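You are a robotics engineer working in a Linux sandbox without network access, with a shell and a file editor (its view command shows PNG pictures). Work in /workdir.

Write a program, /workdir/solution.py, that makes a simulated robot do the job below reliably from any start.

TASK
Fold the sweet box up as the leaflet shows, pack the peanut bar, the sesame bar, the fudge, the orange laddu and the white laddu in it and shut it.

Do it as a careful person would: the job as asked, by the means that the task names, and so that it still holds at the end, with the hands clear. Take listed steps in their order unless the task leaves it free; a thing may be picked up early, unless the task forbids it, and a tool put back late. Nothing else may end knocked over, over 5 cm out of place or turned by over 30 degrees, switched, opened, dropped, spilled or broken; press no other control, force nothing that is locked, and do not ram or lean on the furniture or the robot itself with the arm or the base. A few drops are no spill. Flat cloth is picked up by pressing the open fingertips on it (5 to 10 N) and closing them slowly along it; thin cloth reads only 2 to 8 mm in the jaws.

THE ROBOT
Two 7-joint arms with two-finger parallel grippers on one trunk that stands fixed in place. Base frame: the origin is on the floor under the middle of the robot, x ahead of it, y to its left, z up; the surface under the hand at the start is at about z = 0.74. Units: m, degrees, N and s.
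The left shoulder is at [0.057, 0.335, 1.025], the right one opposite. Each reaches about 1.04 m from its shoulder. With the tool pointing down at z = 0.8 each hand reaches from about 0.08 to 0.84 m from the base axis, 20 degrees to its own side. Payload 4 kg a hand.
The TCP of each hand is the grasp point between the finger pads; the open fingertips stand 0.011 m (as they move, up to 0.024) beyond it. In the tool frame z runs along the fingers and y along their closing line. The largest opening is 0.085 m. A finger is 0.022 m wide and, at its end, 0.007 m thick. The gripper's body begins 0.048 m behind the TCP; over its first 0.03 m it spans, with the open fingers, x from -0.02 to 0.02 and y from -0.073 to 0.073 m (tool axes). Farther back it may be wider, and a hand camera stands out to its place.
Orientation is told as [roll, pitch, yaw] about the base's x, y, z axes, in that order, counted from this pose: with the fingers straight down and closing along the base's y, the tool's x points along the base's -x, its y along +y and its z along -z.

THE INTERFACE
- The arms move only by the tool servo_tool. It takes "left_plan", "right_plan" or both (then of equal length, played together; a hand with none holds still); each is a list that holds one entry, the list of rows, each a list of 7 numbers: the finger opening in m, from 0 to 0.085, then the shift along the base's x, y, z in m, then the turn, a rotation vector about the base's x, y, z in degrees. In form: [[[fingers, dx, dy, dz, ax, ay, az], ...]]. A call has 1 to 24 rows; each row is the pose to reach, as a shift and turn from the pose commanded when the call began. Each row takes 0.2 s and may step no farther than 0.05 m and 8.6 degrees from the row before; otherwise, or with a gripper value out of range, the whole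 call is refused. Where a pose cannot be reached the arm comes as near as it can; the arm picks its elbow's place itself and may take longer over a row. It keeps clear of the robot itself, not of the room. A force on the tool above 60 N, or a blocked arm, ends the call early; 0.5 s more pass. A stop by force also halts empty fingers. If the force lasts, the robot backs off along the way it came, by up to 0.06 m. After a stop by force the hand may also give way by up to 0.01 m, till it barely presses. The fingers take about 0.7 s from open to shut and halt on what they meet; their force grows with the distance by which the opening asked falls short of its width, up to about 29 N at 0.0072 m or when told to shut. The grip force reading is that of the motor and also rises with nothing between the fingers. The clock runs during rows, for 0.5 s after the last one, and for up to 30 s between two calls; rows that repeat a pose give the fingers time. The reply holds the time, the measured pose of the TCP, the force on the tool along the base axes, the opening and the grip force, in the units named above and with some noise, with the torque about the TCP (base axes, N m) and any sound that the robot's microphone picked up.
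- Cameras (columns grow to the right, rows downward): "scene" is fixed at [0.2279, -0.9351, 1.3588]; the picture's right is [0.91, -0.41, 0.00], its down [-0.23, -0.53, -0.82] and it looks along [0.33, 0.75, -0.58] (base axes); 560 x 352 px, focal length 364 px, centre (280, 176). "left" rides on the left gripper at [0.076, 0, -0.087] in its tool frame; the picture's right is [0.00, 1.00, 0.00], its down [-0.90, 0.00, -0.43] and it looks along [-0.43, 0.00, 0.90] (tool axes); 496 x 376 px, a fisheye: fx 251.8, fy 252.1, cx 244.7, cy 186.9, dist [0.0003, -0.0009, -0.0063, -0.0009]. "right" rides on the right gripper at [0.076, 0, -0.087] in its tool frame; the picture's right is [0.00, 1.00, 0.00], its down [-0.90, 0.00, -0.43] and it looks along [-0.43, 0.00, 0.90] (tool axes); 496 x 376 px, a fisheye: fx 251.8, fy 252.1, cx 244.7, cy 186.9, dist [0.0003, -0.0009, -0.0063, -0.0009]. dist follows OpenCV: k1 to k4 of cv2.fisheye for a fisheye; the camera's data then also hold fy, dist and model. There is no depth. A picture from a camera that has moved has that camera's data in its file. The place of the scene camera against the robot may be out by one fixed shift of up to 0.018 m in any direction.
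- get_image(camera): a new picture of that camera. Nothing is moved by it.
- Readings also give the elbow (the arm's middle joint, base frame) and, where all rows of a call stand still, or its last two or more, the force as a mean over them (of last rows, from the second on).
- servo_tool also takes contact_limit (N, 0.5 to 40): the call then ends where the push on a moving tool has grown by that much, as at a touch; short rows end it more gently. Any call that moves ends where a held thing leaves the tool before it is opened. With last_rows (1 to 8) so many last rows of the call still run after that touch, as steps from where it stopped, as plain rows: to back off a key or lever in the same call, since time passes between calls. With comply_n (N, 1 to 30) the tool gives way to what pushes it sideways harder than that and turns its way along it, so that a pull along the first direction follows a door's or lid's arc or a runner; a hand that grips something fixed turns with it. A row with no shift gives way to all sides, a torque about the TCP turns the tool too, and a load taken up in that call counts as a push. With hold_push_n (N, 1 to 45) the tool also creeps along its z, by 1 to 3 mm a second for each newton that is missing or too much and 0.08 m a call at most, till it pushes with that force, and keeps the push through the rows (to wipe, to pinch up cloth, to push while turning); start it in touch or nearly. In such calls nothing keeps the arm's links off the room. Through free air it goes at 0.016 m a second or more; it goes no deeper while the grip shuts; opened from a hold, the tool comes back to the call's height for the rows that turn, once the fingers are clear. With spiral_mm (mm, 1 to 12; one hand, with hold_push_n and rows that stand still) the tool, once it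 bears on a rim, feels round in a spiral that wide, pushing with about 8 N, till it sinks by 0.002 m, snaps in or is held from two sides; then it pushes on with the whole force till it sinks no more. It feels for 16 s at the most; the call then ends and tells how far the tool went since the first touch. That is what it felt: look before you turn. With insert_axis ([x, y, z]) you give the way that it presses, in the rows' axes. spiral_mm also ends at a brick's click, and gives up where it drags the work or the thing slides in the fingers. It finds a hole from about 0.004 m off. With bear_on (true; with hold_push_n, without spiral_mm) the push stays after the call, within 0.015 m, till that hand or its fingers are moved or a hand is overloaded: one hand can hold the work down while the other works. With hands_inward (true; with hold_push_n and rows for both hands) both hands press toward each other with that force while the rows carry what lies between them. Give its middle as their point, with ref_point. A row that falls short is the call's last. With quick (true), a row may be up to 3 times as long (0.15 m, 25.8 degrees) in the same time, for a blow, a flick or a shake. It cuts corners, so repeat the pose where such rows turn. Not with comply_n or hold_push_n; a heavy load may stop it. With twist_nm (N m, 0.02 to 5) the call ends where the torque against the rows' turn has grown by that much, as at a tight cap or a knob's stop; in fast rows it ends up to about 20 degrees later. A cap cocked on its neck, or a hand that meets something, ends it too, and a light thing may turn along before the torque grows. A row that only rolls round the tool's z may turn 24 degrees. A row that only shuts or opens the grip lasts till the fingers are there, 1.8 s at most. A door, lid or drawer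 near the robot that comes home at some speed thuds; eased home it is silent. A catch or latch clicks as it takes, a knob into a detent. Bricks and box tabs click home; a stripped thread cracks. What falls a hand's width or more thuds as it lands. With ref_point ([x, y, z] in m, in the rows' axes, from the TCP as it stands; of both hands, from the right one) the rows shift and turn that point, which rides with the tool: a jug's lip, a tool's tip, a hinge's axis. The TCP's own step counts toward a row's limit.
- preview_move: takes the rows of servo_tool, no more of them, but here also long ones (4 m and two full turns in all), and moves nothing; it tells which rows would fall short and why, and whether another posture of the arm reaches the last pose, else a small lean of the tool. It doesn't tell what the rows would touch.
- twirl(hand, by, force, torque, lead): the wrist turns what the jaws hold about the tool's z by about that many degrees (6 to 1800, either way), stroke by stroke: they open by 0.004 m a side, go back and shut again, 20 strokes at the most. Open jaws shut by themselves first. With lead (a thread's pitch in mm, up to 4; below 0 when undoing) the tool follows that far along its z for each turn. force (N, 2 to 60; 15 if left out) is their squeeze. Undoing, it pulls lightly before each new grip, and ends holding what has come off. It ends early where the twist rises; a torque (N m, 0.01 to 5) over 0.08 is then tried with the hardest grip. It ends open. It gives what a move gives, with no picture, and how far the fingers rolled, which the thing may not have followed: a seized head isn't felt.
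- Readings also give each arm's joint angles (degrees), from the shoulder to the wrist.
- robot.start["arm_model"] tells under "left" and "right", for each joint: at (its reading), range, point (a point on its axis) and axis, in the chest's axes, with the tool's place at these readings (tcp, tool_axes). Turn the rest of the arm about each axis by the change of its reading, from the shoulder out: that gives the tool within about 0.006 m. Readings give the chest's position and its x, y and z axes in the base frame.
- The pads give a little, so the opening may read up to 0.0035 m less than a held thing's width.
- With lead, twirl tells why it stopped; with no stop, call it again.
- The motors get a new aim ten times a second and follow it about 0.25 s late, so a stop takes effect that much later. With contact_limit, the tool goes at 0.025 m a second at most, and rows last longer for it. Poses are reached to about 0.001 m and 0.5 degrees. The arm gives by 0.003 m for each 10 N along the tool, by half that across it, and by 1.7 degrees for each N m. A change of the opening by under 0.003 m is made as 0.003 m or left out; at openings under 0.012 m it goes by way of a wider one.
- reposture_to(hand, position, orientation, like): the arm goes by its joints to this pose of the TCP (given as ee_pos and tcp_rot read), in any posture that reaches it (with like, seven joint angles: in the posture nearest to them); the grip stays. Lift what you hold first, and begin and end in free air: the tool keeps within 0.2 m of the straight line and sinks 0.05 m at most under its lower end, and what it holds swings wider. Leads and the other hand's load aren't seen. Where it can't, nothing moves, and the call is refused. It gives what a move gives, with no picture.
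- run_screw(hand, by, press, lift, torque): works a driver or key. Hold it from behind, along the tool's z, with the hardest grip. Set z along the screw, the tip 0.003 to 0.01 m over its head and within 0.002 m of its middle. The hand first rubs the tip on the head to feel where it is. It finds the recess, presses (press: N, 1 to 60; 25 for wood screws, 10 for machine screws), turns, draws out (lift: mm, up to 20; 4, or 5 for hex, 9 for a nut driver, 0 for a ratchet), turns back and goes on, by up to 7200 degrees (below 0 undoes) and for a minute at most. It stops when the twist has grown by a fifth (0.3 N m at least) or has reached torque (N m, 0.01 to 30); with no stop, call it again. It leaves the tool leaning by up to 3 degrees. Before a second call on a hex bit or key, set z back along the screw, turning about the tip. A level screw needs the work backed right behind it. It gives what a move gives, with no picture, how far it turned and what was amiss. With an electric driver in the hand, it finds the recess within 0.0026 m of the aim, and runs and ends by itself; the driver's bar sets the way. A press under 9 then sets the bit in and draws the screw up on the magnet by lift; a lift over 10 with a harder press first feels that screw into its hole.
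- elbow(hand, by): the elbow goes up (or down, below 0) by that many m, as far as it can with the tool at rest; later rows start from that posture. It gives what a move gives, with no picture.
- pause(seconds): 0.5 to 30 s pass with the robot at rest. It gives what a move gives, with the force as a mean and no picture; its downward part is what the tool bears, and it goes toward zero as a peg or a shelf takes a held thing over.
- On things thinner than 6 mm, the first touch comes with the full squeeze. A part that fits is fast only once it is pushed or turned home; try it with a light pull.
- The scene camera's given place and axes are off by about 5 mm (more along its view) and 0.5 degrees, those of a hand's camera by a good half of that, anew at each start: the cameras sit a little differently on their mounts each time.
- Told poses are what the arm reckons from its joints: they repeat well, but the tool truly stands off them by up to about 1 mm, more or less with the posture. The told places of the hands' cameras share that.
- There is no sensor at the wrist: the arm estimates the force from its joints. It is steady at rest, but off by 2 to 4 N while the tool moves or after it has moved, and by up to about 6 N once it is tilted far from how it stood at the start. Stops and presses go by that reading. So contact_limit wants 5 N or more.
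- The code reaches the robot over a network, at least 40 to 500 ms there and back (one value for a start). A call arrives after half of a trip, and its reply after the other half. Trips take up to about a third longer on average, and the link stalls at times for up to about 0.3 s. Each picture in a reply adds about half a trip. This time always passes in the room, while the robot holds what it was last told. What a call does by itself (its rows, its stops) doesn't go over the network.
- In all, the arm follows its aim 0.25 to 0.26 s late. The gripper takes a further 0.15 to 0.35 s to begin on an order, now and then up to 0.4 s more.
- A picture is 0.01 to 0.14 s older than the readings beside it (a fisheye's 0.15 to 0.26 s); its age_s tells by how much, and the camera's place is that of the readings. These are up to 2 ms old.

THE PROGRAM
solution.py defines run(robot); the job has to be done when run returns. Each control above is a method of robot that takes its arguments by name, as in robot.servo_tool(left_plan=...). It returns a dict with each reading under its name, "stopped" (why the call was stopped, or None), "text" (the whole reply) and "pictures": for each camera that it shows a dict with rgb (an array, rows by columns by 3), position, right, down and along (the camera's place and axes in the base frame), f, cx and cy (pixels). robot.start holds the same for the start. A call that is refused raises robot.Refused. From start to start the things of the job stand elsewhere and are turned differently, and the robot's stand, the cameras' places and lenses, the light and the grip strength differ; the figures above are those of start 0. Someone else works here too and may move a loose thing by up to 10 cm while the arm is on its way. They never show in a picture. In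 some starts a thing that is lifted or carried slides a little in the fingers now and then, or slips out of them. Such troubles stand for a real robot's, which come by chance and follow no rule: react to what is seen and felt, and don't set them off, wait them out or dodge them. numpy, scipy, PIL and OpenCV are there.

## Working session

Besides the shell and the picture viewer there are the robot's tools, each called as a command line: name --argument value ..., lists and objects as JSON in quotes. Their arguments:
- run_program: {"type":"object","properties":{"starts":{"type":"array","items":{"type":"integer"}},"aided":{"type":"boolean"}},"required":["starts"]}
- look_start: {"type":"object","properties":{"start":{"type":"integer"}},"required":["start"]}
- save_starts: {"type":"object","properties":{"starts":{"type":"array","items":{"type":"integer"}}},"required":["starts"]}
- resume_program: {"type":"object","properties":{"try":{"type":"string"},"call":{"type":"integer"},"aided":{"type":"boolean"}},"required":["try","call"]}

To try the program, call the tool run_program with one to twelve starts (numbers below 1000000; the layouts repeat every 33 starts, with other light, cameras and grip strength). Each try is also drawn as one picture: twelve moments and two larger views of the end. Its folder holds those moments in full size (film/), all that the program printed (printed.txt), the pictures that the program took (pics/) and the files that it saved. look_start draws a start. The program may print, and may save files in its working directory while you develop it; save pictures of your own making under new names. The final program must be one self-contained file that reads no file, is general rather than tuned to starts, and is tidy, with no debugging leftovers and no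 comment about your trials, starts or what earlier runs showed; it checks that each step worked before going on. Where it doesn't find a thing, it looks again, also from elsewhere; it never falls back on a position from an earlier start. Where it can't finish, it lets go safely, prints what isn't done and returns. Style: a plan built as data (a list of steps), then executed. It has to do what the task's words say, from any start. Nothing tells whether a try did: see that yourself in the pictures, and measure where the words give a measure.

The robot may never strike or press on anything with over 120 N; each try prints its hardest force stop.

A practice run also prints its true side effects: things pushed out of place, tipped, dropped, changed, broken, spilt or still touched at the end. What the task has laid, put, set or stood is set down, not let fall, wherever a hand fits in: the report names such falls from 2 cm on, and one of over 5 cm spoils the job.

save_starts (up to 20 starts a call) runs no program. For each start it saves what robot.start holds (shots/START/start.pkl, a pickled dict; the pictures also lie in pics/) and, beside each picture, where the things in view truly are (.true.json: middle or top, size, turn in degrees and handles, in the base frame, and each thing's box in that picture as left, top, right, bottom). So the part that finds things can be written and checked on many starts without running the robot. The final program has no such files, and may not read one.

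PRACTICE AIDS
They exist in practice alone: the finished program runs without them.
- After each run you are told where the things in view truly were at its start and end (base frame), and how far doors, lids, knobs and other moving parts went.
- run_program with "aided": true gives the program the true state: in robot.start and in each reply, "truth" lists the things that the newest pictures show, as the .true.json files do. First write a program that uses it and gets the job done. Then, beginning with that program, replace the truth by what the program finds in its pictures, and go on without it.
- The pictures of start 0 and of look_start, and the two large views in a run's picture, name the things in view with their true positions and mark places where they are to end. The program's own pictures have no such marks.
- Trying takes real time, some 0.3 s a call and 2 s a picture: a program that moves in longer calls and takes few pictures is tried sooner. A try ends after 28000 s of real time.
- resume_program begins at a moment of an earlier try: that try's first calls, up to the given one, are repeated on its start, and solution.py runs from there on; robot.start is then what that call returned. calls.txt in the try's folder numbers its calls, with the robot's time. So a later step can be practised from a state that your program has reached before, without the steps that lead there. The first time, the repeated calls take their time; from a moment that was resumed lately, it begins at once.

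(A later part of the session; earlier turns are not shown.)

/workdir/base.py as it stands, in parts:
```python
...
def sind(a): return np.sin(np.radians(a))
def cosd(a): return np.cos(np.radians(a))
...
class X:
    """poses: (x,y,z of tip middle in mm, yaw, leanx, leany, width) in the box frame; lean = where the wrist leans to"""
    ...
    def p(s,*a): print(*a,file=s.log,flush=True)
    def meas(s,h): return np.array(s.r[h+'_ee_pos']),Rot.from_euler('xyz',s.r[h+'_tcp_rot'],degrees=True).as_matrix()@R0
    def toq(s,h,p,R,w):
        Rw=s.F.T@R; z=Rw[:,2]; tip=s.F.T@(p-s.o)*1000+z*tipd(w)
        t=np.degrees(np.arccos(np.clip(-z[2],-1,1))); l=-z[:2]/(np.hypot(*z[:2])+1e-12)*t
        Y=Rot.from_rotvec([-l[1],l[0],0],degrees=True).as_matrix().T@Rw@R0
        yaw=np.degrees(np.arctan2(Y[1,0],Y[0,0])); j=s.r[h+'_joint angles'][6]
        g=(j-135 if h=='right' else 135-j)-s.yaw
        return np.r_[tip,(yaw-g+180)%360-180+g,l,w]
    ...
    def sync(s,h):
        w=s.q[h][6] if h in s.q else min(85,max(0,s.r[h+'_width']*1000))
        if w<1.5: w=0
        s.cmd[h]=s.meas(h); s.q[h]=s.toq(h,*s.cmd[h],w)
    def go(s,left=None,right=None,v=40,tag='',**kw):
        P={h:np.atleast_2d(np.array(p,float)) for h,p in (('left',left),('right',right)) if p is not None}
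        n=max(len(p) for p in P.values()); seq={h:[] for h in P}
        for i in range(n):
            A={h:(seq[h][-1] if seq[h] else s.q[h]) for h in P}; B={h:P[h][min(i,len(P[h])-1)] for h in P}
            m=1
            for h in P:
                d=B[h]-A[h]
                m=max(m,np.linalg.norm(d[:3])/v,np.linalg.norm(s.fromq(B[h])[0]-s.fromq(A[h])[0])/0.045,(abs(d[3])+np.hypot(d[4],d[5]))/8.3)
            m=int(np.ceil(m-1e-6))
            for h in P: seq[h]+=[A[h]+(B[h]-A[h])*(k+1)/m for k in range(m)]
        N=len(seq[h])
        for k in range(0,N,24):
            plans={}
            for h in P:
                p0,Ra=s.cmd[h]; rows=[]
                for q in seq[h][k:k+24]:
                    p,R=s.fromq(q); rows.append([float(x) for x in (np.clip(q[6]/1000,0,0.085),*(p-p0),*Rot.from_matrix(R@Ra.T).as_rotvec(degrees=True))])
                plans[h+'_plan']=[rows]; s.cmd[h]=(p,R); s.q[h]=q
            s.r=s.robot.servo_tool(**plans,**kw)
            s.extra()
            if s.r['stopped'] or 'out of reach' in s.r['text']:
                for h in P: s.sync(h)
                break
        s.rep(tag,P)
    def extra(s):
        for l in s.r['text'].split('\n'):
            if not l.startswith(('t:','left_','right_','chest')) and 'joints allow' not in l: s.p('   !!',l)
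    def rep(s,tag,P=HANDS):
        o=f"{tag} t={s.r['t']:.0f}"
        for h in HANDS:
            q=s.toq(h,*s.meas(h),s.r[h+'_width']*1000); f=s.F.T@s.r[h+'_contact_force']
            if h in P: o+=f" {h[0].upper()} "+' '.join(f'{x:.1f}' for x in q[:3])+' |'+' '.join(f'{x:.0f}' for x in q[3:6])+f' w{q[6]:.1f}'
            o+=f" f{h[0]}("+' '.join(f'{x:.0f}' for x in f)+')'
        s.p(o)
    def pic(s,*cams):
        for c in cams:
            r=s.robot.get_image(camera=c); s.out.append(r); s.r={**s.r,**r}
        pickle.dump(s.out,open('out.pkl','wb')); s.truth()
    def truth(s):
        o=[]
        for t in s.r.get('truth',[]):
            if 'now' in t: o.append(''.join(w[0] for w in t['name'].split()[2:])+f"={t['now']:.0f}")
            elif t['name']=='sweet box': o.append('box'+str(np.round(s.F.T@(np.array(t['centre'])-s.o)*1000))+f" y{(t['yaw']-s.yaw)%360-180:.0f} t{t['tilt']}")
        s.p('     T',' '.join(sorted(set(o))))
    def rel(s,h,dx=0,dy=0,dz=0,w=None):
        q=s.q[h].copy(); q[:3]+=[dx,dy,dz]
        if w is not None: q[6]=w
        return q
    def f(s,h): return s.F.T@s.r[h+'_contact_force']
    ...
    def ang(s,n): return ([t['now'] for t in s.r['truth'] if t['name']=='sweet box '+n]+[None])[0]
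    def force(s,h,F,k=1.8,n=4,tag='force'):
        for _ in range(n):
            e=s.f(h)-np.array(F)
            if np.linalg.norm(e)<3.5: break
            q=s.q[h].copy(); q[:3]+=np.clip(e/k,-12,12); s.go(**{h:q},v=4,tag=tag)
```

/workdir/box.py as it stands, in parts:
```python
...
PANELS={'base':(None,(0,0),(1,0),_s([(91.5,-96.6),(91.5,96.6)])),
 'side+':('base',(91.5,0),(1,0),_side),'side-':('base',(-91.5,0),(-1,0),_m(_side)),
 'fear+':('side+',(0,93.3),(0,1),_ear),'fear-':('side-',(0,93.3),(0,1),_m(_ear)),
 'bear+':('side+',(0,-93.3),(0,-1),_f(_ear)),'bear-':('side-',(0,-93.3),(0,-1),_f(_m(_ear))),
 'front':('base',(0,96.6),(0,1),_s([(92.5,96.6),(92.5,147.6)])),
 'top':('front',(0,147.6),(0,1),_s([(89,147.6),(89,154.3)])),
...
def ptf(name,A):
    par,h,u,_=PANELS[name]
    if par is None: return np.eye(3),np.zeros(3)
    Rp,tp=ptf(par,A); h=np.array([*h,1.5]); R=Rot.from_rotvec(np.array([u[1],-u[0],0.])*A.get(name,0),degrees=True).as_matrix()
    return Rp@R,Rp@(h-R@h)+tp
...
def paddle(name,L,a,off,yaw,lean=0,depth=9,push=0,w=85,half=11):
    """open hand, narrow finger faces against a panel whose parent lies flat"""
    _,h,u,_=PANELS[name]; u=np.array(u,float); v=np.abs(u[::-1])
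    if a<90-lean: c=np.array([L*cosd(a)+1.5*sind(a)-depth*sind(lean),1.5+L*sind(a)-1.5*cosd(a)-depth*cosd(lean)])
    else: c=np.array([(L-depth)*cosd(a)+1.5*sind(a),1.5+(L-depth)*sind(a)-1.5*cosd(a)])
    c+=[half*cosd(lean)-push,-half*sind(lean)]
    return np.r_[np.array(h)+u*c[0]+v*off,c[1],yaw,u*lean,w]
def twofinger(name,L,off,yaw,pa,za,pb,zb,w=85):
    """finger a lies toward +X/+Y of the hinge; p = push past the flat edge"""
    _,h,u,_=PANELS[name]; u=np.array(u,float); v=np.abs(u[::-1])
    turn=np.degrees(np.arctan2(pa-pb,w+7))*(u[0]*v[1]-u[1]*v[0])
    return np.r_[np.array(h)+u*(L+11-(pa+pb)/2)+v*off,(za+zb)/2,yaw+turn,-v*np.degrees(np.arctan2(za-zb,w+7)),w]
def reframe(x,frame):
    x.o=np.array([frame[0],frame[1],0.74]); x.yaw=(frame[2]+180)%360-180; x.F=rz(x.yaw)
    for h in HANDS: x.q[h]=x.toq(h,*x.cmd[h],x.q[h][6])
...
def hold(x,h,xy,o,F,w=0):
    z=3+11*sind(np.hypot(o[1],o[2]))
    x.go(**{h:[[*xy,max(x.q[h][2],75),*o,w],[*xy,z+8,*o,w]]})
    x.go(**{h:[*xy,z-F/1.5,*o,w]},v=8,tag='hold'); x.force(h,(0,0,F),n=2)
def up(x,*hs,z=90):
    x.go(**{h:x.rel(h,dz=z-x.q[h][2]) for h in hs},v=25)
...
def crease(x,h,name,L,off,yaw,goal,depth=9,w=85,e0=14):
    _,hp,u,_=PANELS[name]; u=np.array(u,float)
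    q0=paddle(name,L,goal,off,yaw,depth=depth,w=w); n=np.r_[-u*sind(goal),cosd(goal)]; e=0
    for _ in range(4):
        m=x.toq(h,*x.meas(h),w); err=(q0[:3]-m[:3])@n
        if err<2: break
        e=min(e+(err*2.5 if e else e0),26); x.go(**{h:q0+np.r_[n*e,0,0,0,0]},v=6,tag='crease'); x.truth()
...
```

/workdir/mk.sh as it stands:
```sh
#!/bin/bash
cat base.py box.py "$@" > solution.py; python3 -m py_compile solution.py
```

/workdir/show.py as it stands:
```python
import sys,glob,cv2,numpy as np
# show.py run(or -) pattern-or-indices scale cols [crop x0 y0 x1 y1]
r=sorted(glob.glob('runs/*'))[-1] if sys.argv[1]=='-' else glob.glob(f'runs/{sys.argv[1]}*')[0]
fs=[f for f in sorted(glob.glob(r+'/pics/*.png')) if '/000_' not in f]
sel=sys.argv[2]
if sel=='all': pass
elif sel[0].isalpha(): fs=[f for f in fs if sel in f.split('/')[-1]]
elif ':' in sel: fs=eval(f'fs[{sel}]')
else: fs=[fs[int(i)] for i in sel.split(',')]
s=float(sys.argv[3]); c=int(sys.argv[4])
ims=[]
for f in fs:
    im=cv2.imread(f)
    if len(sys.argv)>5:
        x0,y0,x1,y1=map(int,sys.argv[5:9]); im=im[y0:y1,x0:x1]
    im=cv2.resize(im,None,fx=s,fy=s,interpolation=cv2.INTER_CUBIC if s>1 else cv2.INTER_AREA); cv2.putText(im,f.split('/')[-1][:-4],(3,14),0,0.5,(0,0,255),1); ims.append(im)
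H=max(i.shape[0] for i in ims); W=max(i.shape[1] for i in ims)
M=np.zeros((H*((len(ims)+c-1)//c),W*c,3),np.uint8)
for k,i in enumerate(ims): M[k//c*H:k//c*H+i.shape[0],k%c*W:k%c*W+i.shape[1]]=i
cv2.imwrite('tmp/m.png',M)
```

```bash
cd /workdir && ./lg | grep -v '^ t=\|^force' | sed -E 's/ (lfe|rfe|ls|rs|fw|lbe|rbe)=[-0-9]+//g'; python3 show.py - -5: 0.7 3; tail -1 runs/022*/calls.txt
```

```text
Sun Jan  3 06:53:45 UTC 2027
## /workdir/runs/022_start0
   !! heard: click, click
seat t=191 L 0.5 86.5 54.2 |270 0 0 w79.6 fl(-2 3 12) fr(1 -2 -1)
     T box[0. 0. 1.] y0 t0 iw=96 wt=84
     T box[0. 0. 2.] y0 t0 iw=95 wt=84
pinch t=196 L -0.5 92.4 24.9 |180 0 0 w9.5 fl(-1 -1 -1) fr(1 -2 -1)
18.3
moved t=199 L 0.5 93.2 25.1 |180 0 0 w9.5 fl(-2 -1 0) fr(1 -2 -1)
     T box[0. 0. 2.] y0 t0 iw=95 wt=84
frame [ 0.55  -0.135  0.74 ] 0.0 [[1.0, 0.0, 0.0]]
hold t=206 L 37.1 -208.3 8.9 |120 -19 33 w0.0 fl(-5 8 19) fr(1 -2 -1)
push t=213 fl(1 0 25) R -139.9 -256.2 -0.1 |-9 1 0 w70.0 fr(-11 0 1)
swap t=216 fl(1 0 25) R -127.8 -255.8 6.0 |0 0 0 w70.4 fr(1 -1 0)
     T box[ 4. -3.  2.] y1 t0
arc t=219 fl(1 0 25) R -65.5 -255.4 8.6 |0 0 0 w70.4 fr(0 0 0)
     T box[ 4. -3.  2.] y1 t0
crease t=220 fl(1 0 25) R -65.3 -256.0 2.6 |0 0 0 w70.7 fr(2 -1 3)
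     T box[ 4. -3.  2.] y1 t0
back t=222 fl(1 0 25) R -113.6 -255.9 31.5 |0 0 0 w70.4 fr(1 -2 1)
     T box[ 4. -3.  2.] y1 t0
     T box[-1.  3.  2.] y0 t0 iw=95 wt=84
frame [ 0.549 -0.132  0.74 ] 0.0 [[-1.0, -0.01, 0.0]]
hold t=229 L -32.3 -209.0 8.9 |120 -19 33 w0.0 fl(-4 6 19) fr(1 -1 -1)
push t=236 fl(-7 4 28) R 142.4 -256.9 5.4 |-171 -2 0 w70.0 fr(18 -2 -1)
swap t=238 fl(-8 3 27) R 133.1 -258.2 7.5 |-180 -1 0 w70.0 fr(11 -3 -3)
     T box[ 0. -6.  2.] y-1 t0 iw=95 llw=21 wt=84
arc t=241 fl(-8 3 27) R 66.6 -255.6 13.5 |-180 0 0 w71.3 fr(1 0 5)
     T box[ 0. -6.  2.] y-1 t0 iw=95 llw=158 wt=84
crease t=242 fl(-7 2 27) R 65.0 -255.9 6.3 |-180 0 0 w71.3 fr(-1 0 8)
     T box[ 0. -6.  2.] y-1 t0 iw=95 llw=172 wt=84
back t=244 fl(-8 3 27) R 112.7 -255.5 30.9 |-180 0 0 w70.4 fr(1 -1 0)
     T box[ 0. -6.  2.] y-1 t0 iw=95 llw=89 wt=84
     T box[0. 0. 2.] y-1 t0 llw=88
frame [ 0.549 -0.132  0.74 ] -1.0 [[-1.0, 0.02, 0.0]]
hold t=252 L 2.1 -217.9 9.0 |120 -19 33 w0.0 fl(-5 6 19) fr(1 -1 1)
push t=257 fl(-1 1 24) R 0.6 -377.5 2.4 |-261 0 0 w70.7 fr(1 -2 2)
swap t=259 fl(-1 1 24) R 0.0 -373.1 7.3 |-270 0 0 w70.4 fr(1 0 0)
     T box[ 2. -3.  2.] y0 t0 llw=88
arc t=261 fl(-1 0 24) R 0.0 -333.0 35.0 |-270 0 0 w70.4 fr(1 -1 0)
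     T box[ 2. -3.  2.] y0 t0 llw=88
back t=263 fl(-1 1 25) R 0.1 -389.2 18.8 |-270 0 0 w70.4 fr(1 -1 0)
     T box[ 2. -3.  2.] y0 t0 llw=88
     T box[-2.  2.  2.] y-1 t0 llw=88 wt=84
152 264.6 s get_image
```

View /workdir/tmp/m.png

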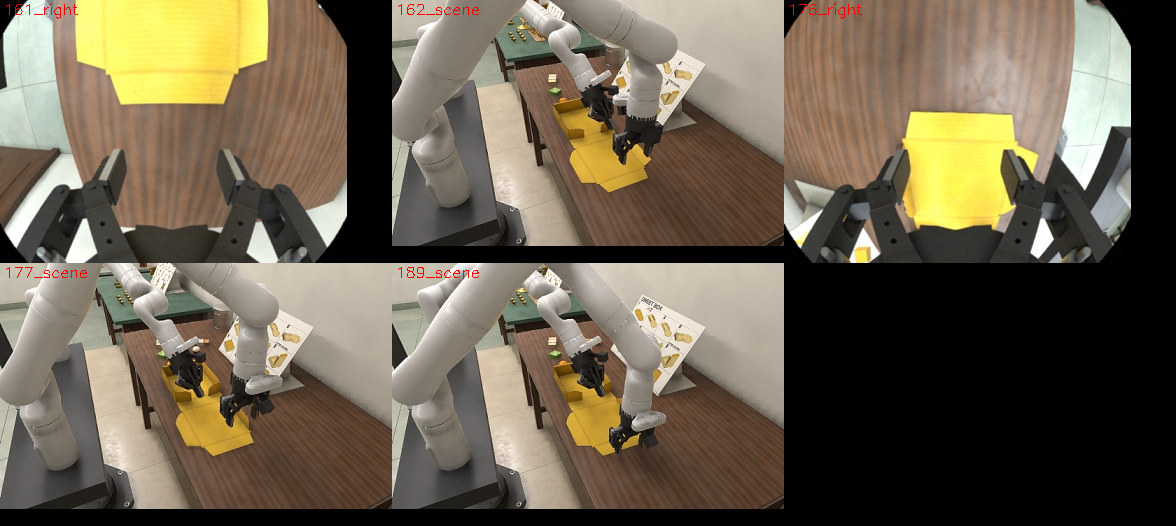

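```bash
cd /workdir
cat >> box.py <<'EOF'
def trueframe(x):
    K={'front wall':(0,96.6),'back wall':(0,-96.6),'left side':(91.5,0),'right side':(-91.5,0)}
    if abs(x.ang('back wall') or 0)<3: K.update({'lid':(0,-147.5),'lid flap':(0,-330.5)})
    A=[];B=[]
    for t in x.r['truth']:
        if t['name']=='sweet box': A.append((0,0)); B.append(t['centre'][:2])
        elif t['name'][10:] in K: A.append(K[t['name'][10:]]); B.append(t['pivot'][:2])
    a=np.array(A)@[1,1j]/1000; b=np.array(B)@[1,1j]; r=np.sum((b-b.mean())*np.conj(a-a.mean())); r/=abs(r); o=b.mean()-r*a.mean()
    reframe(x,(o.real,o.imag,np.degrees(np.angle(r)))); x.p('frame',np.round(x.o[:2],4),round(x.yaw,1),len(A))
def lift2(x,h,name,L,off,yaw,w,goal,g,xy0,xy1,o,H=28):
    Q=lambda *a:twofinger(name,L,off,yaw,*a,w=w)
    hold(x,g,xy0,o,12)
    x.go(**{h:Q(-8,100,-14,100)}); x.pic('scene'); trueframe(x)
    x.go(**{h:Q(-8,8,-14,8)})
    x.go(**{h:[Q(-5,-2,-11,-1),Q(6,-2,-2,-1)]},v=4,tag='push')
    g0=x.q[g].copy(); g1=g0+[0,0,2.5,0,0,0,0]
    x.go(**{h:Q(7,18,-1,-1),g:g1},v=3,tag='lift'); x.truth()
    x.go(**{h:[Q(1,18,8,0),Q(0,3,8,3),Q(10,4,10,4)]},v=3,tag='swap'); x.truth()
    g2=g1.copy(); g2[:2]+=np.subtract(xy1,xy0); g3=g2-[0,0,2.5+(H-12)/1.4,0,0,0,0]
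    P=lambda a,**k:paddle(name,L,a,off,yaw,w=w,depth=np.interp(a,(30,70),(14,9)),**k)
    x.go(**{h:[Q(11,4,11,4),P(25,push=8)],g:[g2,g3]},v=8,tag='press'); x.truth()
    x.go(**{h:[P(a,push=np.interp(a,(25,40,70),(8,5,1))) for a in list(range(35,goal,15))+[goal]]},v=10,tag='arc'); x.truth()
    return P
EOF
cat > e3.py <<'EOF'
def run(robot):
    x=X(robot); LL=(120,-18,32); up(x,'right',z=120)
    x.go(right=[[0,-420,120,-180,0,0,70],[-100,-400,120,0,0,0,70]])
    P=lift2(x,'right','wing-',41.2,-256,0,70,170,'left',(52,-225),(30,-225),LL); crease(x,'right','wing-',41.2,-256,0,175,w=70,e0=5)
    x.go(right=[P(a) for a in range(150,60,-20)],v=15,tag='back'); x.truth(); up(x,'left','right')
    x.go(right=[[-100,-400,120,0,0,0,70],[0,-420,120,-180,0,0,70]])
    P=lift2(x,'right','flap',42,0,-270,70,105,'left',(0,-185),(0,-225),LL)
    x.go(right=[P(a) for a in range(90,30,-20)]+[P(40,push=-15)],v=15,tag='back'); x.truth(); up(x,'left')
    x.pic('scene')
EOF
./mk.sh e3.py
```

```text
(no output)
```

resume_program --try "022_start0" --call 152 --aided true

```text
start 0: the program ran to its end; ended at 324 s after 35 calls; force stops 0; side effects: none; picture: runs/023_start0/film.png
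truly, at the start (base frame, m): sweet box middle [0.576, -0.261, 0.741], turned -168.0 degrees; peanut bar middle [0.748, 0.195, 0.75], turned -121.0 degrees; sweet box inside top [0.576, -0.262, 0.743], turned -168.0 degrees; sesame bar middle [0.549, 0.277, 0.75], turned 161.0 degrees; fudge middle [0.521, 0.137, 0.751], turned 123.0 degrees; orange laddu middle [0.523, 0.026, 0.756], turned -5.0 degrees; white laddu middle [0.687, 0.113, 0.756], turned 163.0 degrees; sweet box front wall middle [0.551, -0.141, 0.741], turned to -0.0 degrees (shut 90.0, open 0.0); sweet box right front ear middle [0.437, -0.165, 0.741], turned to -0.0 degrees (shut 90.0, open 0.0); sweet box wall top middle [0.545, -0.113, 0.741], turned to -0.0 degrees (shut 90.0, open 0.0); sweet box right side middle [0.461, -0.285, 0.741], turned to 0.0 degrees (shut 90.0, open 0.0); sweet box inner wall middle [0.539, -0.085, 0.741], turned to 0.0 degrees (shut 90.0, open 0.0); sweet box left front ear middle [0.666, -0.117, 0.741], turned to -0.0 degrees (shut 90.0, open 0.0); sweet box left side middle [0.691, -0.237, 0.741], turned to 0.0 degrees (shut 90.0, open 0.0); sweet box back wall middle [0.601, -0.38, 0.741], turned to -0.0 degrees (shut 90.0, open 0.0); sweet box right back ear middle [0.486, -0.404, 0.741], turned to 0.0 degrees (shut 90.0, open 0.0)
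truly, at the end (base frame, m): sweet box middle [0.55, -0.122, 0.742], turned 179.0 degrees; peanut bar middle [0.748, 0.195, 0.75], turned -121.0 degrees; sesame bar middle [0.549, 0.277, 0.75], turned 161.0 degrees; fudge middle [0.521, 0.137, 0.751], turned 123.0 degrees; orange laddu middle [0.523, 0.026, 0.756], turned -5.0 degrees; white laddu middle [0.687, 0.113, 0.756], turned 163.0 degrees; sweet box lid flap middle [0.542, -0.474, 0.742], turned to 0.3 degrees (shut 90.0, open 0.0); sweet box lid middle [0.545, -0.361, 0.741], turned to 0.0 degrees (shut 90.0, open 0.0); sweet box left lid wing middle [0.632, -0.367, 0.762], turned to 88.4 degrees (shut 90.0, open 0.0); sweet box back wall middle [0.548, -0.244, 0.741], turned to -0.0 degrees (shut 90.0, open 0.0); sweet box right lid wing middle [0.438, -0.362, 0.742], turned to 0.6 degrees (shut 90.0, open 0.0); sweet box right back ear middle [0.484, -0.22, 0.768], turned to 76.6 degrees (shut 90.0, open 0.0); sweet box left back ear middle [0.612, -0.224, 0.767], turned to 75.3 degrees (shut 90.0, open 0.0); sweet box right side middle [0.458, -0.12, 0.767], turned to 88.9 degrees (shut 90.0, open 0.0); sweet box left side middle [0.642, -0.124, 0.767], turned to 89.2 degrees (shut 90.0, open 0.0); sweet box wall top middle [0.553, -0.029, 0.793], turned to 84.1 degrees (shut 90.0, open 0.0)
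truly, parts that move: sweet box front wall turns from 90 (shut) to 0 (open) degrees: -0 at the start, -0 to 90.5 on the way, 89.5 at the end; sweet box right front ear turns from 90 (shut) to 0 (open) degrees: -0 at the start, -0 to 90.7 on the way, 89.6 at the end; sweet box wall top turns from 90 (shut) to 0 (open) degrees: -0 at the start, -0 to 84.1 on the way, 84.1 at the end; sweet box right side turns from 90 (shut) to 0 (open) degrees: 0 at the start, 0 to 88.9 on the way, 88.9 at the end; sweet box inner wall turns from 90 (shut) to 0 (open) degrees: 0 at the start, 0 to 98.7 on the way, 95.1 at the end; sweet box left front ear turns from 90 (shut) to 0 (open) degrees: -0 at the start, -0 to 90 on the way, 89.6 at the end; sweet box left side turns from 90 (shut) to 0 (open) degrees: 0 at the start, 0 to 89.2 on the way, 89.2 at the end; sweet box back wall turns from 90 (shut) to 0 (open) degrees: -0 at the start, -0 to -0 on the way, -0 at the end
```

```bash
cd /workdir && ./lg | grep -v '^ t=\|^force' | sed -E 's/ (lfe|rfe|ls|rs|fw|lbe|rbe|iw|wt)=[-0-9]+//g';  tail -1 runs/023*/calls.txt
```

```text
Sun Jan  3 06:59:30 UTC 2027
## /workdir/runs/023_start0
hold t=277 L 52.9 -226.4 9.2 |120 -18 32 w0.0 fl(-3 2 8) fr(2 -2 -1)
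     T box[ 1. -1.  2.] y0 t0 llw=88
frame [ 0.5477 -0.1308] -1.7 6
push t=283 fl(1 -1 9) R -142.6 -255.5 -0.2 |-5 1 0 w71.3 fr(-9 0 7)
lift t=284 L 51.0 -224.0 9.0 |120 -18 32 w0.0 fl(-1 0 8) R -135.5 -256.5 9.4 |-6 0 -14 w70.7 fr(1 -2 2)
     T box[1. 1. 2.] y0 t0 llw=88
swap t=286 fl(1 0 7) R -133.2 -256.1 2.4 |1 1 0 w70.4 fr(-5 -2 0)
     T box[3. 1. 2.] y1 t0 llw=88 rlw=2
press t=288 L 33.1 -223.3 9.1 |120 -19 33 w0.0 fl(-1 8 20) R -130.6 -255.8 2.5 |0 0 0 w70.0 fr(-2 -2 -1)
     T box[4. 2. 2.] y2 t0 llw=88 rlw=2
arc t=291 fl(-1 7 20) R -65.1 -255.6 8.7 |0 0 0 w70.4 fr(0 -2 -1)
     T box[4. 1. 2.] y2 t0 llw=88 rlw=1
crease t=292 fl(-1 7 20) R -65.8 -256.2 2.4 |0 0 0 w70.4 fr(1 -2 4)
     T box[4. 1. 2.] y2 t0 llw=88 rlw=1
back t=294 fl(-1 7 20) R -113.6 -256.3 30.8 |0 0 0 w70.4 fr(1 -1 0)
     T box[4. 1. 2.] y2 t0 llw=88 rlw=1
hold t=304 L 0.7 -185.9 9.0 |120 -18 32 w0.0 fl(-2 5 10) fr(1 0 0)
     T box[ 2. -0.  2.] y1 t0 llw=88 rlw=1
frame [ 0.5499 -0.1306] -0.8 6
push t=312 fl(-2 3 12) R 0.5 -387.2 -0.1 |-265 0 0 w70.7 fr(2 -9 2)
lift t=313 L -4.7 -183.8 9.3 |119 -18 33 w0.0 fl(-2 3 10) R 0.4 -380.0 9.6 |-264 -14 0 w70.4 fr(1 0 2)
     T box[-1.  2.  2.] y0 t0 llw=88 rlw=1
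swap t=316 fl(-2 5 11) R -0.6 -380.1 4.1 |-270 0 0 w70.4 fr(0 -9 -2)
     T box[1. 4. 2.] y0 t0 lf=5 llw=88 rlw=1
press t=317 L -1.7 -223.1 8.8 |119 -18 33 w0.0 fl(-5 10 23) R -0.4 -375.7 3.8 |-270 0 0 w70.4 fr(1 -6 -1)
     T box[1. 9. 2.] y0 t0 lf=4 llw=88 rlw=1
arc t=320 fl(-4 9 23) R -0.4 -333.5 34.2 |-270 0 0 w70.4 fr(1 -1 -1)
     T box[2. 8. 2.] y0 t0 llw=88 rlw=1
back t=322 fl(-4 9 23) R -0.7 -389.6 14.4 |-270 0 0 w70.4 fr(2 -1 -1)
     T box[2. 8. 2.] y0 t0 llw=88 rlw=1
     T box[0. 9. 2.] y0 t0 llw=88 rlw=1
187 323.5 s get_image
```

```bash
cd /workdir && python3 show.py 022 176_right 5 1 120 190 220 290; cat >> box.py <<'EOF'
def pad(name,L,a,off,yaw,lean=4,depth=2.5,push=0,w=85):
    """pad face of the outer finger against a panel's edge"""
    q=paddle(name,L,a,off,yaw,lean,depth,push,w,half=-w/2)
    return q
def lift3(x,h,name,L,off,yaw,goal,p=8):
    def P(a,**k):
        k.setdefault('push',np.interp(a,(0,20,50,80),(p,p,5,0)))
        return pad(name,L,a,off,yaw,lean=np.interp(a,(0,30,60,90),(4,8,8,0)),depth=np.interp(a,(0,40,80),(1.5,3,9)),**k)
    q=P(0,push=-8)
    x.go(**{h:[q+[0,0,90,0,0,0,0],q+[0,0,8,0,0,0,0]]})
    x.go(**{h:[P(0,push=-5),P(0)]},v=4,tag='push')
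    for A in ((5,10,15),(20,30,40),(50,60,70,80,90)):
        x.go(**{h:[P(a) for a in A]},v=8,tag=str(A[-1])); x.truth()
    x.go(**{h:[P(a) for a in list(range(100,goal,15))+[goal]]},v=10,tag='arc'); x.truth()
    return P
EOF
cat > e3.py <<'EOF'
def run(robot):
    x=X(robot); LL=(120,-18,32); up(x,'right',z=120)
    hold(x,'left',(20,-195),LL,22); trueframe(x)
    P=lift3(x,'right','wing-',41.2,-275,-270,170)
    x.go(right=x.rel('right',dz=-6),v=4,tag='crease'); x.truth()
    x.go(right=[P(a) for a in range(150,60,-20)],v=15,tag='back'); x.truth(); up(x,'left','right')
    hold(x,'left',(0,-195),LL,28); trueframe(x)
    P=lift3(x,'right','flap',42,0,-180,105)
    x.go(right=[P(a,push=0) for a in range(90,30,-20)]+[P(40,push=-10)],v=15,tag='back'); x.truth(); up(x,'left','right')
    x.pic('scene')
EOF
./mk.sh e3.py
```

```text
Traceback (most recent call last):
  File "/workdir/show.py", line 9, in <module>
    else: fs=[fs[int(i)] for i in sel.split(',')]
                 ~~~^^^
ValueError: invalid literal for int() with base 10: '176_right'
```

View /workdir/tmp/m.png

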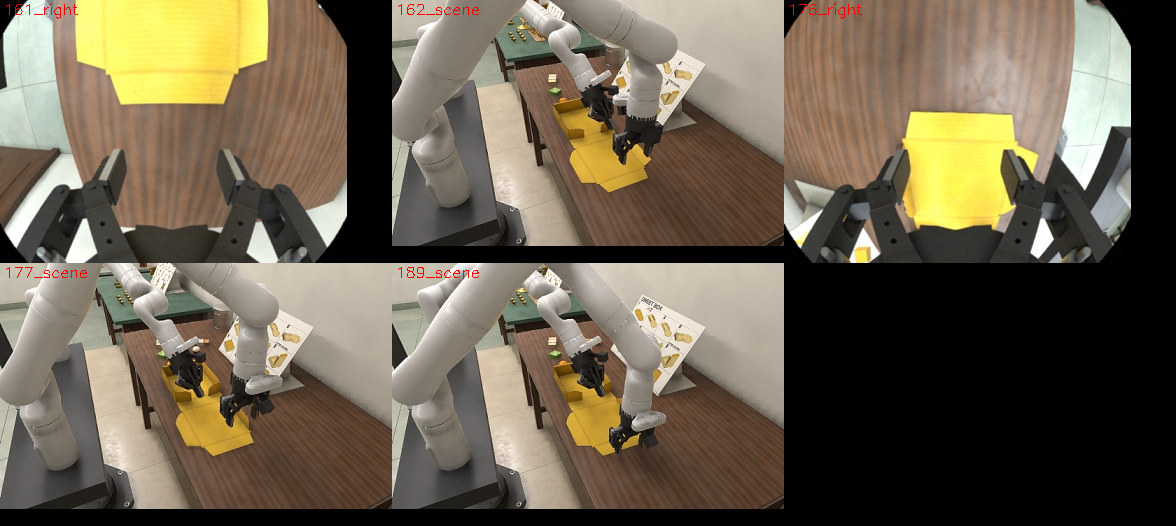

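resume_program --try "022_start0" --call 152 --aided true

```text
start 0: the program ran to its end; ended at 303 s after 27 calls; force stops 0; side effects: none; picture: runs/024_start0/film.png
truly, at the start (base frame, m): sweet box middle [0.576, -0.261, 0.741], turned -168.0 degrees; peanut bar middle [0.748, 0.195, 0.75], turned -121.0 degrees; sweet box inside top [0.576, -0.262, 0.743], turned -168.0 degrees; sesame bar middle [0.549, 0.277, 0.75], turned 161.0 degrees; fudge middle [0.521, 0.137, 0.751], turned 123.0 degrees; orange laddu middle [0.523, 0.026, 0.756], turned -5.0 degrees; white laddu middle [0.687, 0.113, 0.756], turned 163.0 degrees; sweet box front wall middle [0.551, -0.141, 0.741], turned to -0.0 degrees (shut 90.0, open 0.0); sweet box right front ear middle [0.437, -0.165, 0.741], turned to -0.0 degrees (shut 90.0, open 0.0); sweet box wall top middle [0.545, -0.113, 0.741], turned to -0.0 degrees (shut 90.0, open 0.0); sweet box right side middle [0.461, -0.285, 0.741], turned to 0.0 degrees (shut 90.0, open 0.0); sweet box inner wall middle [0.539, -0.085, 0.741], turned to 0.0 degrees (shut 90.0, open 0.0); sweet box left front ear middle [0.666, -0.117, 0.741], turned to -0.0 degrees (shut 90.0, open 0.0); sweet box left side middle [0.691, -0.237, 0.741], turned to 0.0 degrees (shut 90.0, open 0.0); sweet box back wall middle [0.601, -0.38, 0.741], turned to -0.0 degrees (shut 90.0, open 0.0); sweet box right back ear middle [0.486, -0.404, 0.741], turned to 0.0 degrees (shut 90.0, open 0.0)
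truly, at the end (base frame, m): sweet box middle [0.542, -0.126, 0.741], turned 178.0 degrees; peanut bar middle [0.748, 0.195, 0.75], turned -121.0 degrees; sweet box inside top [0.542, -0.127, 0.743], turned 178.0 degrees; sesame bar middle [0.549, 0.277, 0.75], turned 161.0 degrees; fudge middle [0.521, 0.137, 0.751], turned 123.0 degrees; orange laddu middle [0.523, 0.026, 0.756], turned -5.0 degrees; sweet box lid flap middle [0.533, -0.472, 0.755], turned to 41.1 degrees (shut 90.0, open 0.0); sweet box lid middle [0.536, -0.365, 0.741], turned to -0.0 degrees (shut 90.0, open 0.0); sweet box back wall middle [0.539, -0.248, 0.741], turned to -0.0 degrees (shut 90.0, open 0.0); sweet box right back ear middle [0.476, -0.224, 0.768], turned to 76.7 degrees (shut 90.0, open 0.0); sweet box left back ear middle [0.604, -0.228, 0.767], turned to 75.4 degrees (shut 90.0, open 0.0); sweet box left lid wing middle [0.623, -0.371, 0.762], turned to 88.4 degrees (shut 90.0, open 0.0); sweet box right lid wing middle [0.429, -0.365, 0.742], turned to 0.1 degrees (shut 90.0, open 0.0); sweet box right side middle [0.451, -0.123, 0.767], turned to 88.9 degrees (shut 90.0, open 0.0); sweet box left side middle [0.634, -0.128, 0.767], turned to 89.2 degrees (shut 90.0, open 0.0); sweet box wall top middle [0.545, -0.032, 0.793], turned to 84.1 degrees (shut 90.0, open 0.0)
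truly, parts that move: sweet box front wall turns from 90 (shut) to 0 (open) degrees: -0 at the start, -0 to -0 on the way, -0 at the end; sweet box right front ear turns from 90 (shut) to 0 (open) degrees: -0 at the start, -0 to -0 on the way, -0 at the end; sweet box wall top turns from 90 (shut) to 0 (open) degrees: -0 at the start, -0 to 84.1 on the way, 84.1 at the end; sweet box right side turns from 90 (shut) to 0 (open) degrees: 0 at the start, 0 to 88.9 on the way, 88.9 at the end; sweet box inner wall turns from 90 (shut) to 0 (open) degrees: 0 at the start, 0 to 95.1 on the way, 95.1 at the end; sweet box left front ear turns from 90 (shut) to 0 (open) degrees: -0 at the start, -0 to -0 on the way, -0 at the end; sweet box left side turns from 90 (shut) to 0 (open) degrees: 0 at the start, 0 to 89.2 on the way, 89.2 at the end; sweet box back wall turns from 90 (shut) to 0 (open) degrees: -0 at the start, -0 to -0 on the way, -0 at the end
```

```bash
cd /workdir && ./lg | grep -v '^ t=\|^force' | sed -E 's/ (lfe|rfe|ls|rs|fw|lbe|rbe|iw|wt)=[-0-9]+//g';  tail -1 runs/024*/calls.txt
```

```text
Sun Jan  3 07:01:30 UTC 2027
## /workdir/runs/024_start0
hold t=269 L 21.4 -197.0 8.9 |120 -18 32 w0.0 fl(-4 4 16) fr(2 -1 -1)
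frame [ 0.5487 -0.1318] -1.7 6
push t=275 fl(0 1 19) R -85.7 -275.4 1.9 |-270 -3 0 w85.7 fr(-10 -2 6)
15 t=276 fl(1 1 18) R -83.0 -275.7 10.7 |-270 -5 0 w85.7 fr(-8 -4 -4)
     T box[-1.  1.  2.] y1 t0 llw=88 rlw=9
40 t=277 fl(1 1 18) R -71.4 -274.9 29.9 |-270 -8 0 w85.1 fr(-1 -1 -2)
     T box[-1.  1.  2.] y1 t0 llw=88
90 t=279 fl(1 1 18) R -46.1 -274.9 33.7 |-270 0 0 w85.1 fr(1 0 0)
     T box[-1.  1.  2.] y1 t0 llw=88
arc t=280 fl(1 1 18) R -12.8 -274.8 8.3 |-270 0 0 w85.1 fr(0 -1 0)
     T box[-1.  1.  2.] y1 t0 llw=88
crease t=281 fl(1 1 18) R -12.6 -275.0 2.7 |-270 0 0 w85.1 fr(0 0 1)
     T box[-1.  1.  2.] y1 t0 llw=88
back t=283 fl(1 1 18) R -57.9 -275.4 36.1 |-270 -6 0 w85.1 fr(1 -1 -1)
     T box[-1.  1.  2.] y1 t0 llw=88
hold t=287 L 1.3 -197.2 9.1 |120 -18 33 w0.0 fl(-6 6 19) fr(1 0 0)
frame [ 0.5452 -0.1298] -1.1 6
push t=295 fl(-1 2 24) R -0.3 -330.6 2.7 |-180 0 -3 w85.7 fr(1 -13 0)
15 t=296 fl(-1 3 24) R -0.2 -329.0 13.7 |-180 0 -5 w85.7 fr(0 -13 -2)
     T box[-0. -0.  2.] y0 t0 lf=13 llw=88
40 t=297 fl(-1 3 24) R -0.4 -321.7 31.7 |-180 0 -7 w85.7 fr(1 -9 1)
     T box[-0. -0.  2.] y0 t0 lf=37 llw=88
90 t=299 fl(-1 2 24) R -0.3 -294.3 41.7 |-180 0 1 w85.7 fr(-1 -7 13)
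     T box[-0. -0.  2.] y0 t0 lf=81 llw=88
arc t=300 fl(-1 2 24) R -0.3 -281.1 39.1 |-180 0 1 w86.4 fr(-1 -1 7)
     T box[-0. -0.  2.] y0 t0 lf=107 llw=88
back t=301 fl(-1 2 24) R -0.4 -331.0 30.3 |-180 0 -8 w85.1 fr(0 0 0)
     T box[-0. -0.  2.] y0 t0 lf=41 llw=88
     T box[-3.  4.  1.] y-1 t0 lf=41 llw=88
179 302.8 s get_image
```

```bash
cd /workdir
cat >> box.py <<'EOF'
def lift4(x,h,name,L,off,yaw,goal,p=12):
    _,hp,u,_=PANELS[name]; u=np.array(u,float); v=np.abs(u[::-1])
    def T(r,a,lean=4,dz=0):
        c=np.array([r*cosd(a)-42.5*cosd(lean),r*sind(a)+42.5*sind(lean)+dz])
        return np.r_[np.array(hp)+u*c[0]+v*off,c[1],yaw,u*lean,85]
    x.go(**{h:[T(L+10,0,dz=90),T(L+10,0,dz=8)]})
    x.go(**{h:[T(L+6,0,dz=-.5),T(L-p,0,dz=-.5)]},v=4,tag='push')
    x.go(**{h:[T(L-np.interp(a,(0,55),(p,p*.7)),a) for a in range(5,56,10)]},v=6,tag='55'); x.truth()
    x.go(**{h:[T(L-p*.6,a) for a in (45,35,25)]+[T(L+8,22),T(L+8,0,dz=2)]},v=8,tag='rest'); x.truth()
    def P(a,**k):
        k.setdefault('push',np.interp(a,(18,30,50,80),(3,8,5,0)))
        return pad(name,L,a,off,yaw,lean=np.interp(a,(60,90),(10,0)),depth=np.interp(a,(50,90),(L*.3,9)),**k)
    x.go(**{h:[P(a) for a in range(18,91,12)]},v=8,tag='90'); x.truth()
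    x.go(**{h:[P(a) for a in list(range(100,goal,15))+[goal]]},v=10,tag='arc'); x.truth()
    return P
def lidpad(b,lean,yaw=-270,w=70,r=234,depth=18):
    return paddle('back',r,b,0,yaw,lean,depth,0,w)
EOF
cat > e3.py <<'EOF'
def run(robot):
    x=X(robot); LL=(120,-18,32)
    hold(x,'left',(20,-200),LL,35); trueframe(x)
    P=lift4(x,'right','wing-',41.2,-270,-270,170)
    x.go(right=x.rel('right',dz=-8),v=4,tag='crease'); x.truth()
    x.go(right=[P(a) for a in range(150,60,-20)],v=15,tag='back'); x.truth(); up(x,'left','right',z=110)
    hold(x,'left',(0,0),(90,0,20),15); x.pic('scene'); trueframe(x)
    o=(-270,0,-35,70)
    x.go(right=[[0,-400,110,*o],[0,-385,9,*o]],tag='under')
    x.go(right=[[0,-352,9,*o],[0,-340,14,*o],lidpad(10,35)],v=6,tag='10'); x.truth()
    x.go(right=[lidpad(b,35) for b in range(20,51,10)],v=15,tag='50'); x.truth()
    x.go(right=[lidpad(b,np.interp(b,(50,90),(35,15))) for b in range(60,96,7)],v=15,tag='95'); x.pic('scene','right')
    x.go(right=[lidpad(b,np.interp(b,(50,90),(35,15))) for b in range(80,29,-10)],v=25,tag='back'); x.pic('scene')
EOF
./mk.sh e3.py
```

```text
(no output)
```

resume_program --try "024_start0" --call 179 --aided true

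```text
start 0: the program ran to its end; ended at 348 s after 25 calls; force stops 0; side effects: wj box is still touched; picture: runs/025_start0/film.png
truly, at the start (base frame, m): sweet box middle [0.576, -0.261, 0.741], turned -168.0 degrees; peanut bar middle [0.748, 0.195, 0.75], turned -121.0 degrees; sweet box inside top [0.576, -0.262, 0.743], turned -168.0 degrees; sesame bar middle [0.549, 0.277, 0.75], turned 161.0 degrees; fudge middle [0.521, 0.137, 0.751], turned 123.0 degrees; orange laddu middle [0.523, 0.026, 0.756], turned -5.0 degrees; white laddu middle [0.687, 0.113, 0.756], turned 163.0 degrees; sweet box front wall middle [0.551, -0.141, 0.741], turned to -0.0 degrees (shut 90.0, open 0.0); sweet box right front ear middle [0.437, -0.165, 0.741], turned to -0.0 degrees (shut 90.0, open 0.0); sweet box wall top middle [0.545, -0.113, 0.741], turned to -0.0 degrees (shut 90.0, open 0.0); sweet box right side middle [0.461, -0.285, 0.741], turned to 0.0 degrees (shut 90.0, open 0.0); sweet box inner wall middle [0.539, -0.085, 0.741], turned to 0.0 degrees (shut 90.0, open 0.0); sweet box left front ear middle [0.666, -0.117, 0.741], turned to -0.0 degrees (shut 90.0, open 0.0); sweet box left side middle [0.691, -0.237, 0.741], turned to 0.0 degrees (shut 90.0, open 0.0); sweet box back wall middle [0.601, -0.38, 0.741], turned to -0.0 degrees (shut 90.0, open 0.0); sweet box right back ear middle [0.486, -0.404, 0.741], turned to 0.0 degrees (shut 90.0, open 0.0)
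truly, at the end (base frame, m): sweet box middle [0.547, -0.124, 0.741], turned -180.0 degrees; peanut bar middle [0.748, 0.195, 0.75], turned -121.0 degrees; sweet box inside top [0.547, -0.125, 0.743], turned -180.0 degrees; sesame bar middle [0.549, 0.277, 0.75], turned 161.0 degrees; fudge middle [0.521, 0.137, 0.751], turned 123.0 degrees; orange laddu middle [0.523, 0.026, 0.756], turned -5.0 degrees; white laddu middle [0.687, 0.113, 0.756], turned 163.0 degrees; sweet box inner wall middle [0.546, -0.034, 0.768], turned to 95.1 degrees (shut 90.0, open 0.0); sweet box right side middle [0.455, -0.124, 0.767], turned to 88.9 degrees (shut 90.0, open 0.0); sweet box wall top middle [0.546, -0.03, 0.793], turned to 84.1 degrees (shut 90.0, open 0.0); sweet box front wall middle [0.546, -0.027, 0.767], turned to 89.5 degrees (shut 90.0, open 0.0); sweet box left side middle [0.638, -0.123, 0.767], turned to 89.2 degrees (shut 90.0, open 0.0); sweet box lid flap middle [0.548, -0.465, 0.76], turned to 58.9 degrees (shut 90.0, open 0.0); sweet box left front ear middle [0.609, -0.03, 0.767], turned to 89.6 degrees (shut 90.0, open 0.0); sweet box right back ear middle [0.483, -0.224, 0.768], turned to 76.6 degrees (shut 90.0, open 0.0); sweet box left back ear middle [0.611, -0.224, 0.767], turned to 75.4 degrees (shut 90.0, open 0.0)
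truly, parts that move: sweet box front wall turns from 90 (shut) to 0 (open) degrees: -0 at the start, -0 to 89.5 on the way, 89.5 at the end; sweet box right front ear turns from 90 (shut) to 0 (open) degrees: -0 at the start, -0 to -0 on the way, -0 at the end; sweet box wall top turns from 90 (shut) to 0 (open) degrees: -0 at the start, -0 to 84.1 on the way, 84.1 at the end; sweet box right side turns from 90 (shut) to 0 (open) degrees: 0 at the start, 0 to 88.9 on the way, 88.9 at the end; sweet box inner wall turns from 90 (shut) to 0 (open) degrees: 0 at the start, 0 to 95.1 on the way, 95.1 at the end; sweet box left front ear turns from 90 (shut) to 0 (open) degrees: -0 at the start, -0 to 89.6 on the way, 89.6 at the end; sweet box left side turns from 90 (shut) to 0 (open) degrees: 0 at the start, 0 to 89.2 on the way, 89.2 at the end; sweet box back wall turns from 90 (shut) to 0 (open) degrees: -0 at the start, -0 to 0.2 on the way, 0 at the end
```

```bash
cd /workdir && ./lg | grep -v '^ t=\|^force' | sed -E 's/ (lfe|rfe|ls|rs|fw|iw|wt)=[-0-9]+//g';  tail -1 runs/025*/calls.txt; python3 show.py - -3: 0.8 3
```

```text
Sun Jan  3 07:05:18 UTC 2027
## /workdir/runs/025_start0
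hold t=305 L 22.7 -203.4 8.8 |120 -19 33 w0.0 fl(-8 8 22) fr(1 -1 -1)
   !! stops so far: 1
   !! stopped in row 2 (left hand): the arm was blocked; the commanded pose is now the measured one
frame [ 0.5444 -0.1286] -1.6 6
   !! stops so far: 1
   !! stops so far: 1
push t=314 fl(0 2 4) R -75.4 -270.3 2.7 |-270 -4 0 w85.1 fr(-2 -3 1)
   !! stops so far: 1
55 t=316 fl(-1 2 5) R -63.4 -270.4 29.9 |-270 -4 0 w85.1 fr(0 -1 -2)
     T box[3. 2. 1.] y2 t0 lbe=75 lf=41 llw=88 rbe=77 rlw=1
   !! stops so far: 1
rest t=318 fl(-1 2 4) R -93.5 -269.5 4.9 |-270 -4 0 w85.1 fr(0 0 0)
     T box[3. 2. 2.] y2 t0 lbe=75 lf=41 llw=88 rbe=77 rlw=1
   !! stops so far: 1
90 t=320 fl(-1 2 4) R -45.6 -270.6 33.5 |-270 0 0 w85.1 fr(2 -2 0)
     T box[2. 2. 2.] y2 t0 lbe=75 lf=41 llw=88 rbe=77 rlw=1
   !! stops so far: 1
arc t=323 fl(-1 2 4) R -12.9 -269.8 9.5 |-270 0 0 w85.1 fr(1 0 -1)
     T box[2. 2. 2.] y2 t0 lbe=75 lf=41 llw=88 rbe=77 rlw=1
   !! stops so far: 1
crease t=324 fl(-1 2 4) R -12.4 -269.8 2.5 |-270 0 0 w85.1 fr(1 -1 3)
     T box[2. 2. 2.] y2 t0 lbe=75 lf=41 llw=88 rbe=77 rlw=1
   !! stops so far: 1
back t=326 fl(-1 3 4) R -57.7 -269.6 34.5 |-270 -7 0 w85.1 fr(2 -1 0)
     T box[2. 2. 2.] y2 t0 lbe=75 lf=41 llw=88 rbe=77 rlw=1
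   !! stops so far: 1
   !! stops so far: 1
   !! stops so far: 1
hold t=332 L 1.4 -1.1 6.4 |90 0 20 w0.0 fl(-5 3 16) fr(1 -1 0)
   !! stops so far: 1
     T box[3. 2. 1.] y2 t0 lbe=75 lf=41 llw=88 rlw=1
frame [ 0.5466 -0.1274] 0.3 7
   !! stops so far: 1
under t=336 fl(0 -1 14) R -0.7 -384.4 9.0 |-270 0 -35 w70.4 fr(1 2 0)
   !! stops so far: 1
10 t=338 fl(0 1 15) R -0.7 -329.9 20.6 |-270 0 -35 w70.4 fr(-1 -6 0)
     T box[-1.  3.  1.] y0 t0 l=3 lbe=75 lf=111 llw=88 rlw=1
   !! stops so far: 1
50 t=342 fl(0 0 15) R -0.5 -246.4 158.7 |-270 0 -35 w70.4 fr(3 1 -1)
     T box[0. 3. 1.] y0 t0 lbe=75 lf=59 llw=88 rlw=1
   !! stops so far: 1
95 t=345 fl(0 0 15) R 0.2 -89.9 214.2 |-270 0 -15 w70.4 fr(0 0 0)
     T box[0. 3. 1.] y0 t0 lbe=75 rbe=77
   !! stops so far: 1
back t=348 fl(0 1 15) R -0.9 -298.6 96.1 |-270 0 -35 w70.4 fr(0 2 0)
     T box[0. 3. 1.] y0 t0 lbe=75 lf=59 rbe=77
204 348.3 s get_image
```

View /workdir/tmp/m.png

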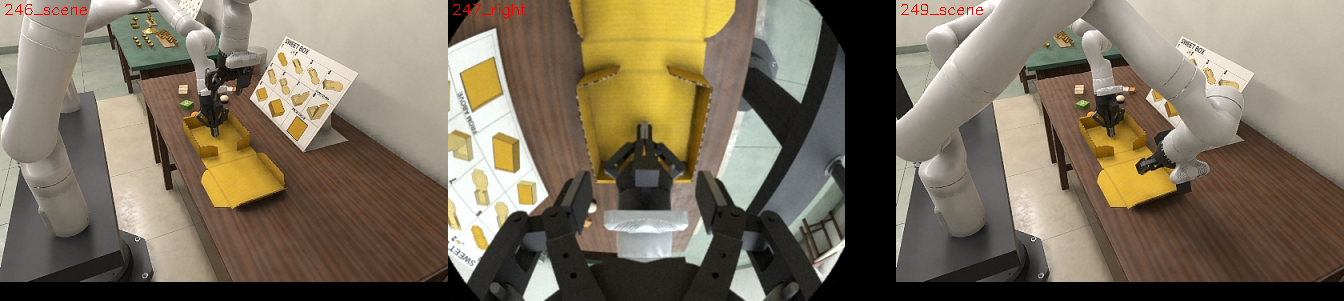

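```bash
cd /workdir && python3 - <<'EOF'
s=open('base.py').read()
s=s.replace("if not l.startswith(('t:','left_','right_','chest'))","if not l.startswith(('t:','left_','right_','chest','stops so'))")
s=s.replace("                for h in P: s.sync(h)\n                break\n        s.rep(tag,P)","                for h in (HANDS if s.r['stopped'] else P): s.sync(h)\n                s.rep(tag,P)\n                if 'left the tool' not in s.r['text']: raise SystemExit\n                break\n        s.rep(tag,P)")
s=s.replace("raise SystemExit","raise RuntimeError('stop')")
s=s.replace("q[:3]+=np.clip(e/k,-12,12); s.go","q[:3]+=np.clip(e/k,-12,12); m=s.toq(h,*s.meas(h),q[6])[:3]; d=q[:3]-m; q[:3]=m+d*min(1,25/np.linalg.norm(d)); s.go")
open('base.py','w').write(s)
s=open('box.py').read()
s=s.replace("""v=4,tag='push')
    x.go(**{h:[T(L-np.interp""","""v=4,tag='push')
    for _ in range(2):
        e=16-x.f(h)[:2]@u
        if e>2: p=min(p+e/1.0,22); x.go(**{h:T(L-p,0,dz=-.5)},v=4,tag='push')
    x.go(**{h:[T(L-np.interp""")
s+='''def flappinch(b,l,f,w,yaw=-180,depth=20):
    R,t=ptf('flap',{'back':b,'lid':l,'flap':f})
    return np.r_[R@[0,-372.5+depth,1.5]+t,yaw,0,b+l+f-90,w]
'''
open('box.py','w').write(s)
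EOF
cat > e3.py <<'EOF'
def run(robot):
    x=X(robot); LL=(120,-18,32)
    hold(x,'left',(20,-200),LL,28); trueframe(x)
    P=lift4(x,'right','wing-',41.2,-270,-270,170)
    x.go(right=x.rel('right',dz=-8),v=4,tag='crease'); x.truth()
    x.go(right=[P(a) for a in range(150,60,-20)],v=15,tag='back'); x.truth(); up(x,'left','right',z=110)
    hold(x,'left',(0,0),(90,0,35),15); x.pic('scene'); trueframe(x)
    F=flappinch
    x.go(right=[F(0,0,60,50,depth=-50),F(0,0,60,40,depth=16)]+[F(0,0,60,0,depth=18)]*2,tag='pinch'); x.truth()
    x.go(right=[F(b,0,np.interp(b,(0,90),(60,40)),0,depth=18) for b in range(6,91,6)],v=25,tag='90'); x.pic('scene')
    x.go(right=[F(b,0,45,0,depth=18) for b in range(84,44,-6)],v=25,tag='45')
    x.go(right=[F(48,0,45,40,depth=18)]*4+[F(48,0,45,40,depth=-30)],tag='free'); x.pic('scene')
EOF
./mk.sh e3.py
```

```text
(no output)
```

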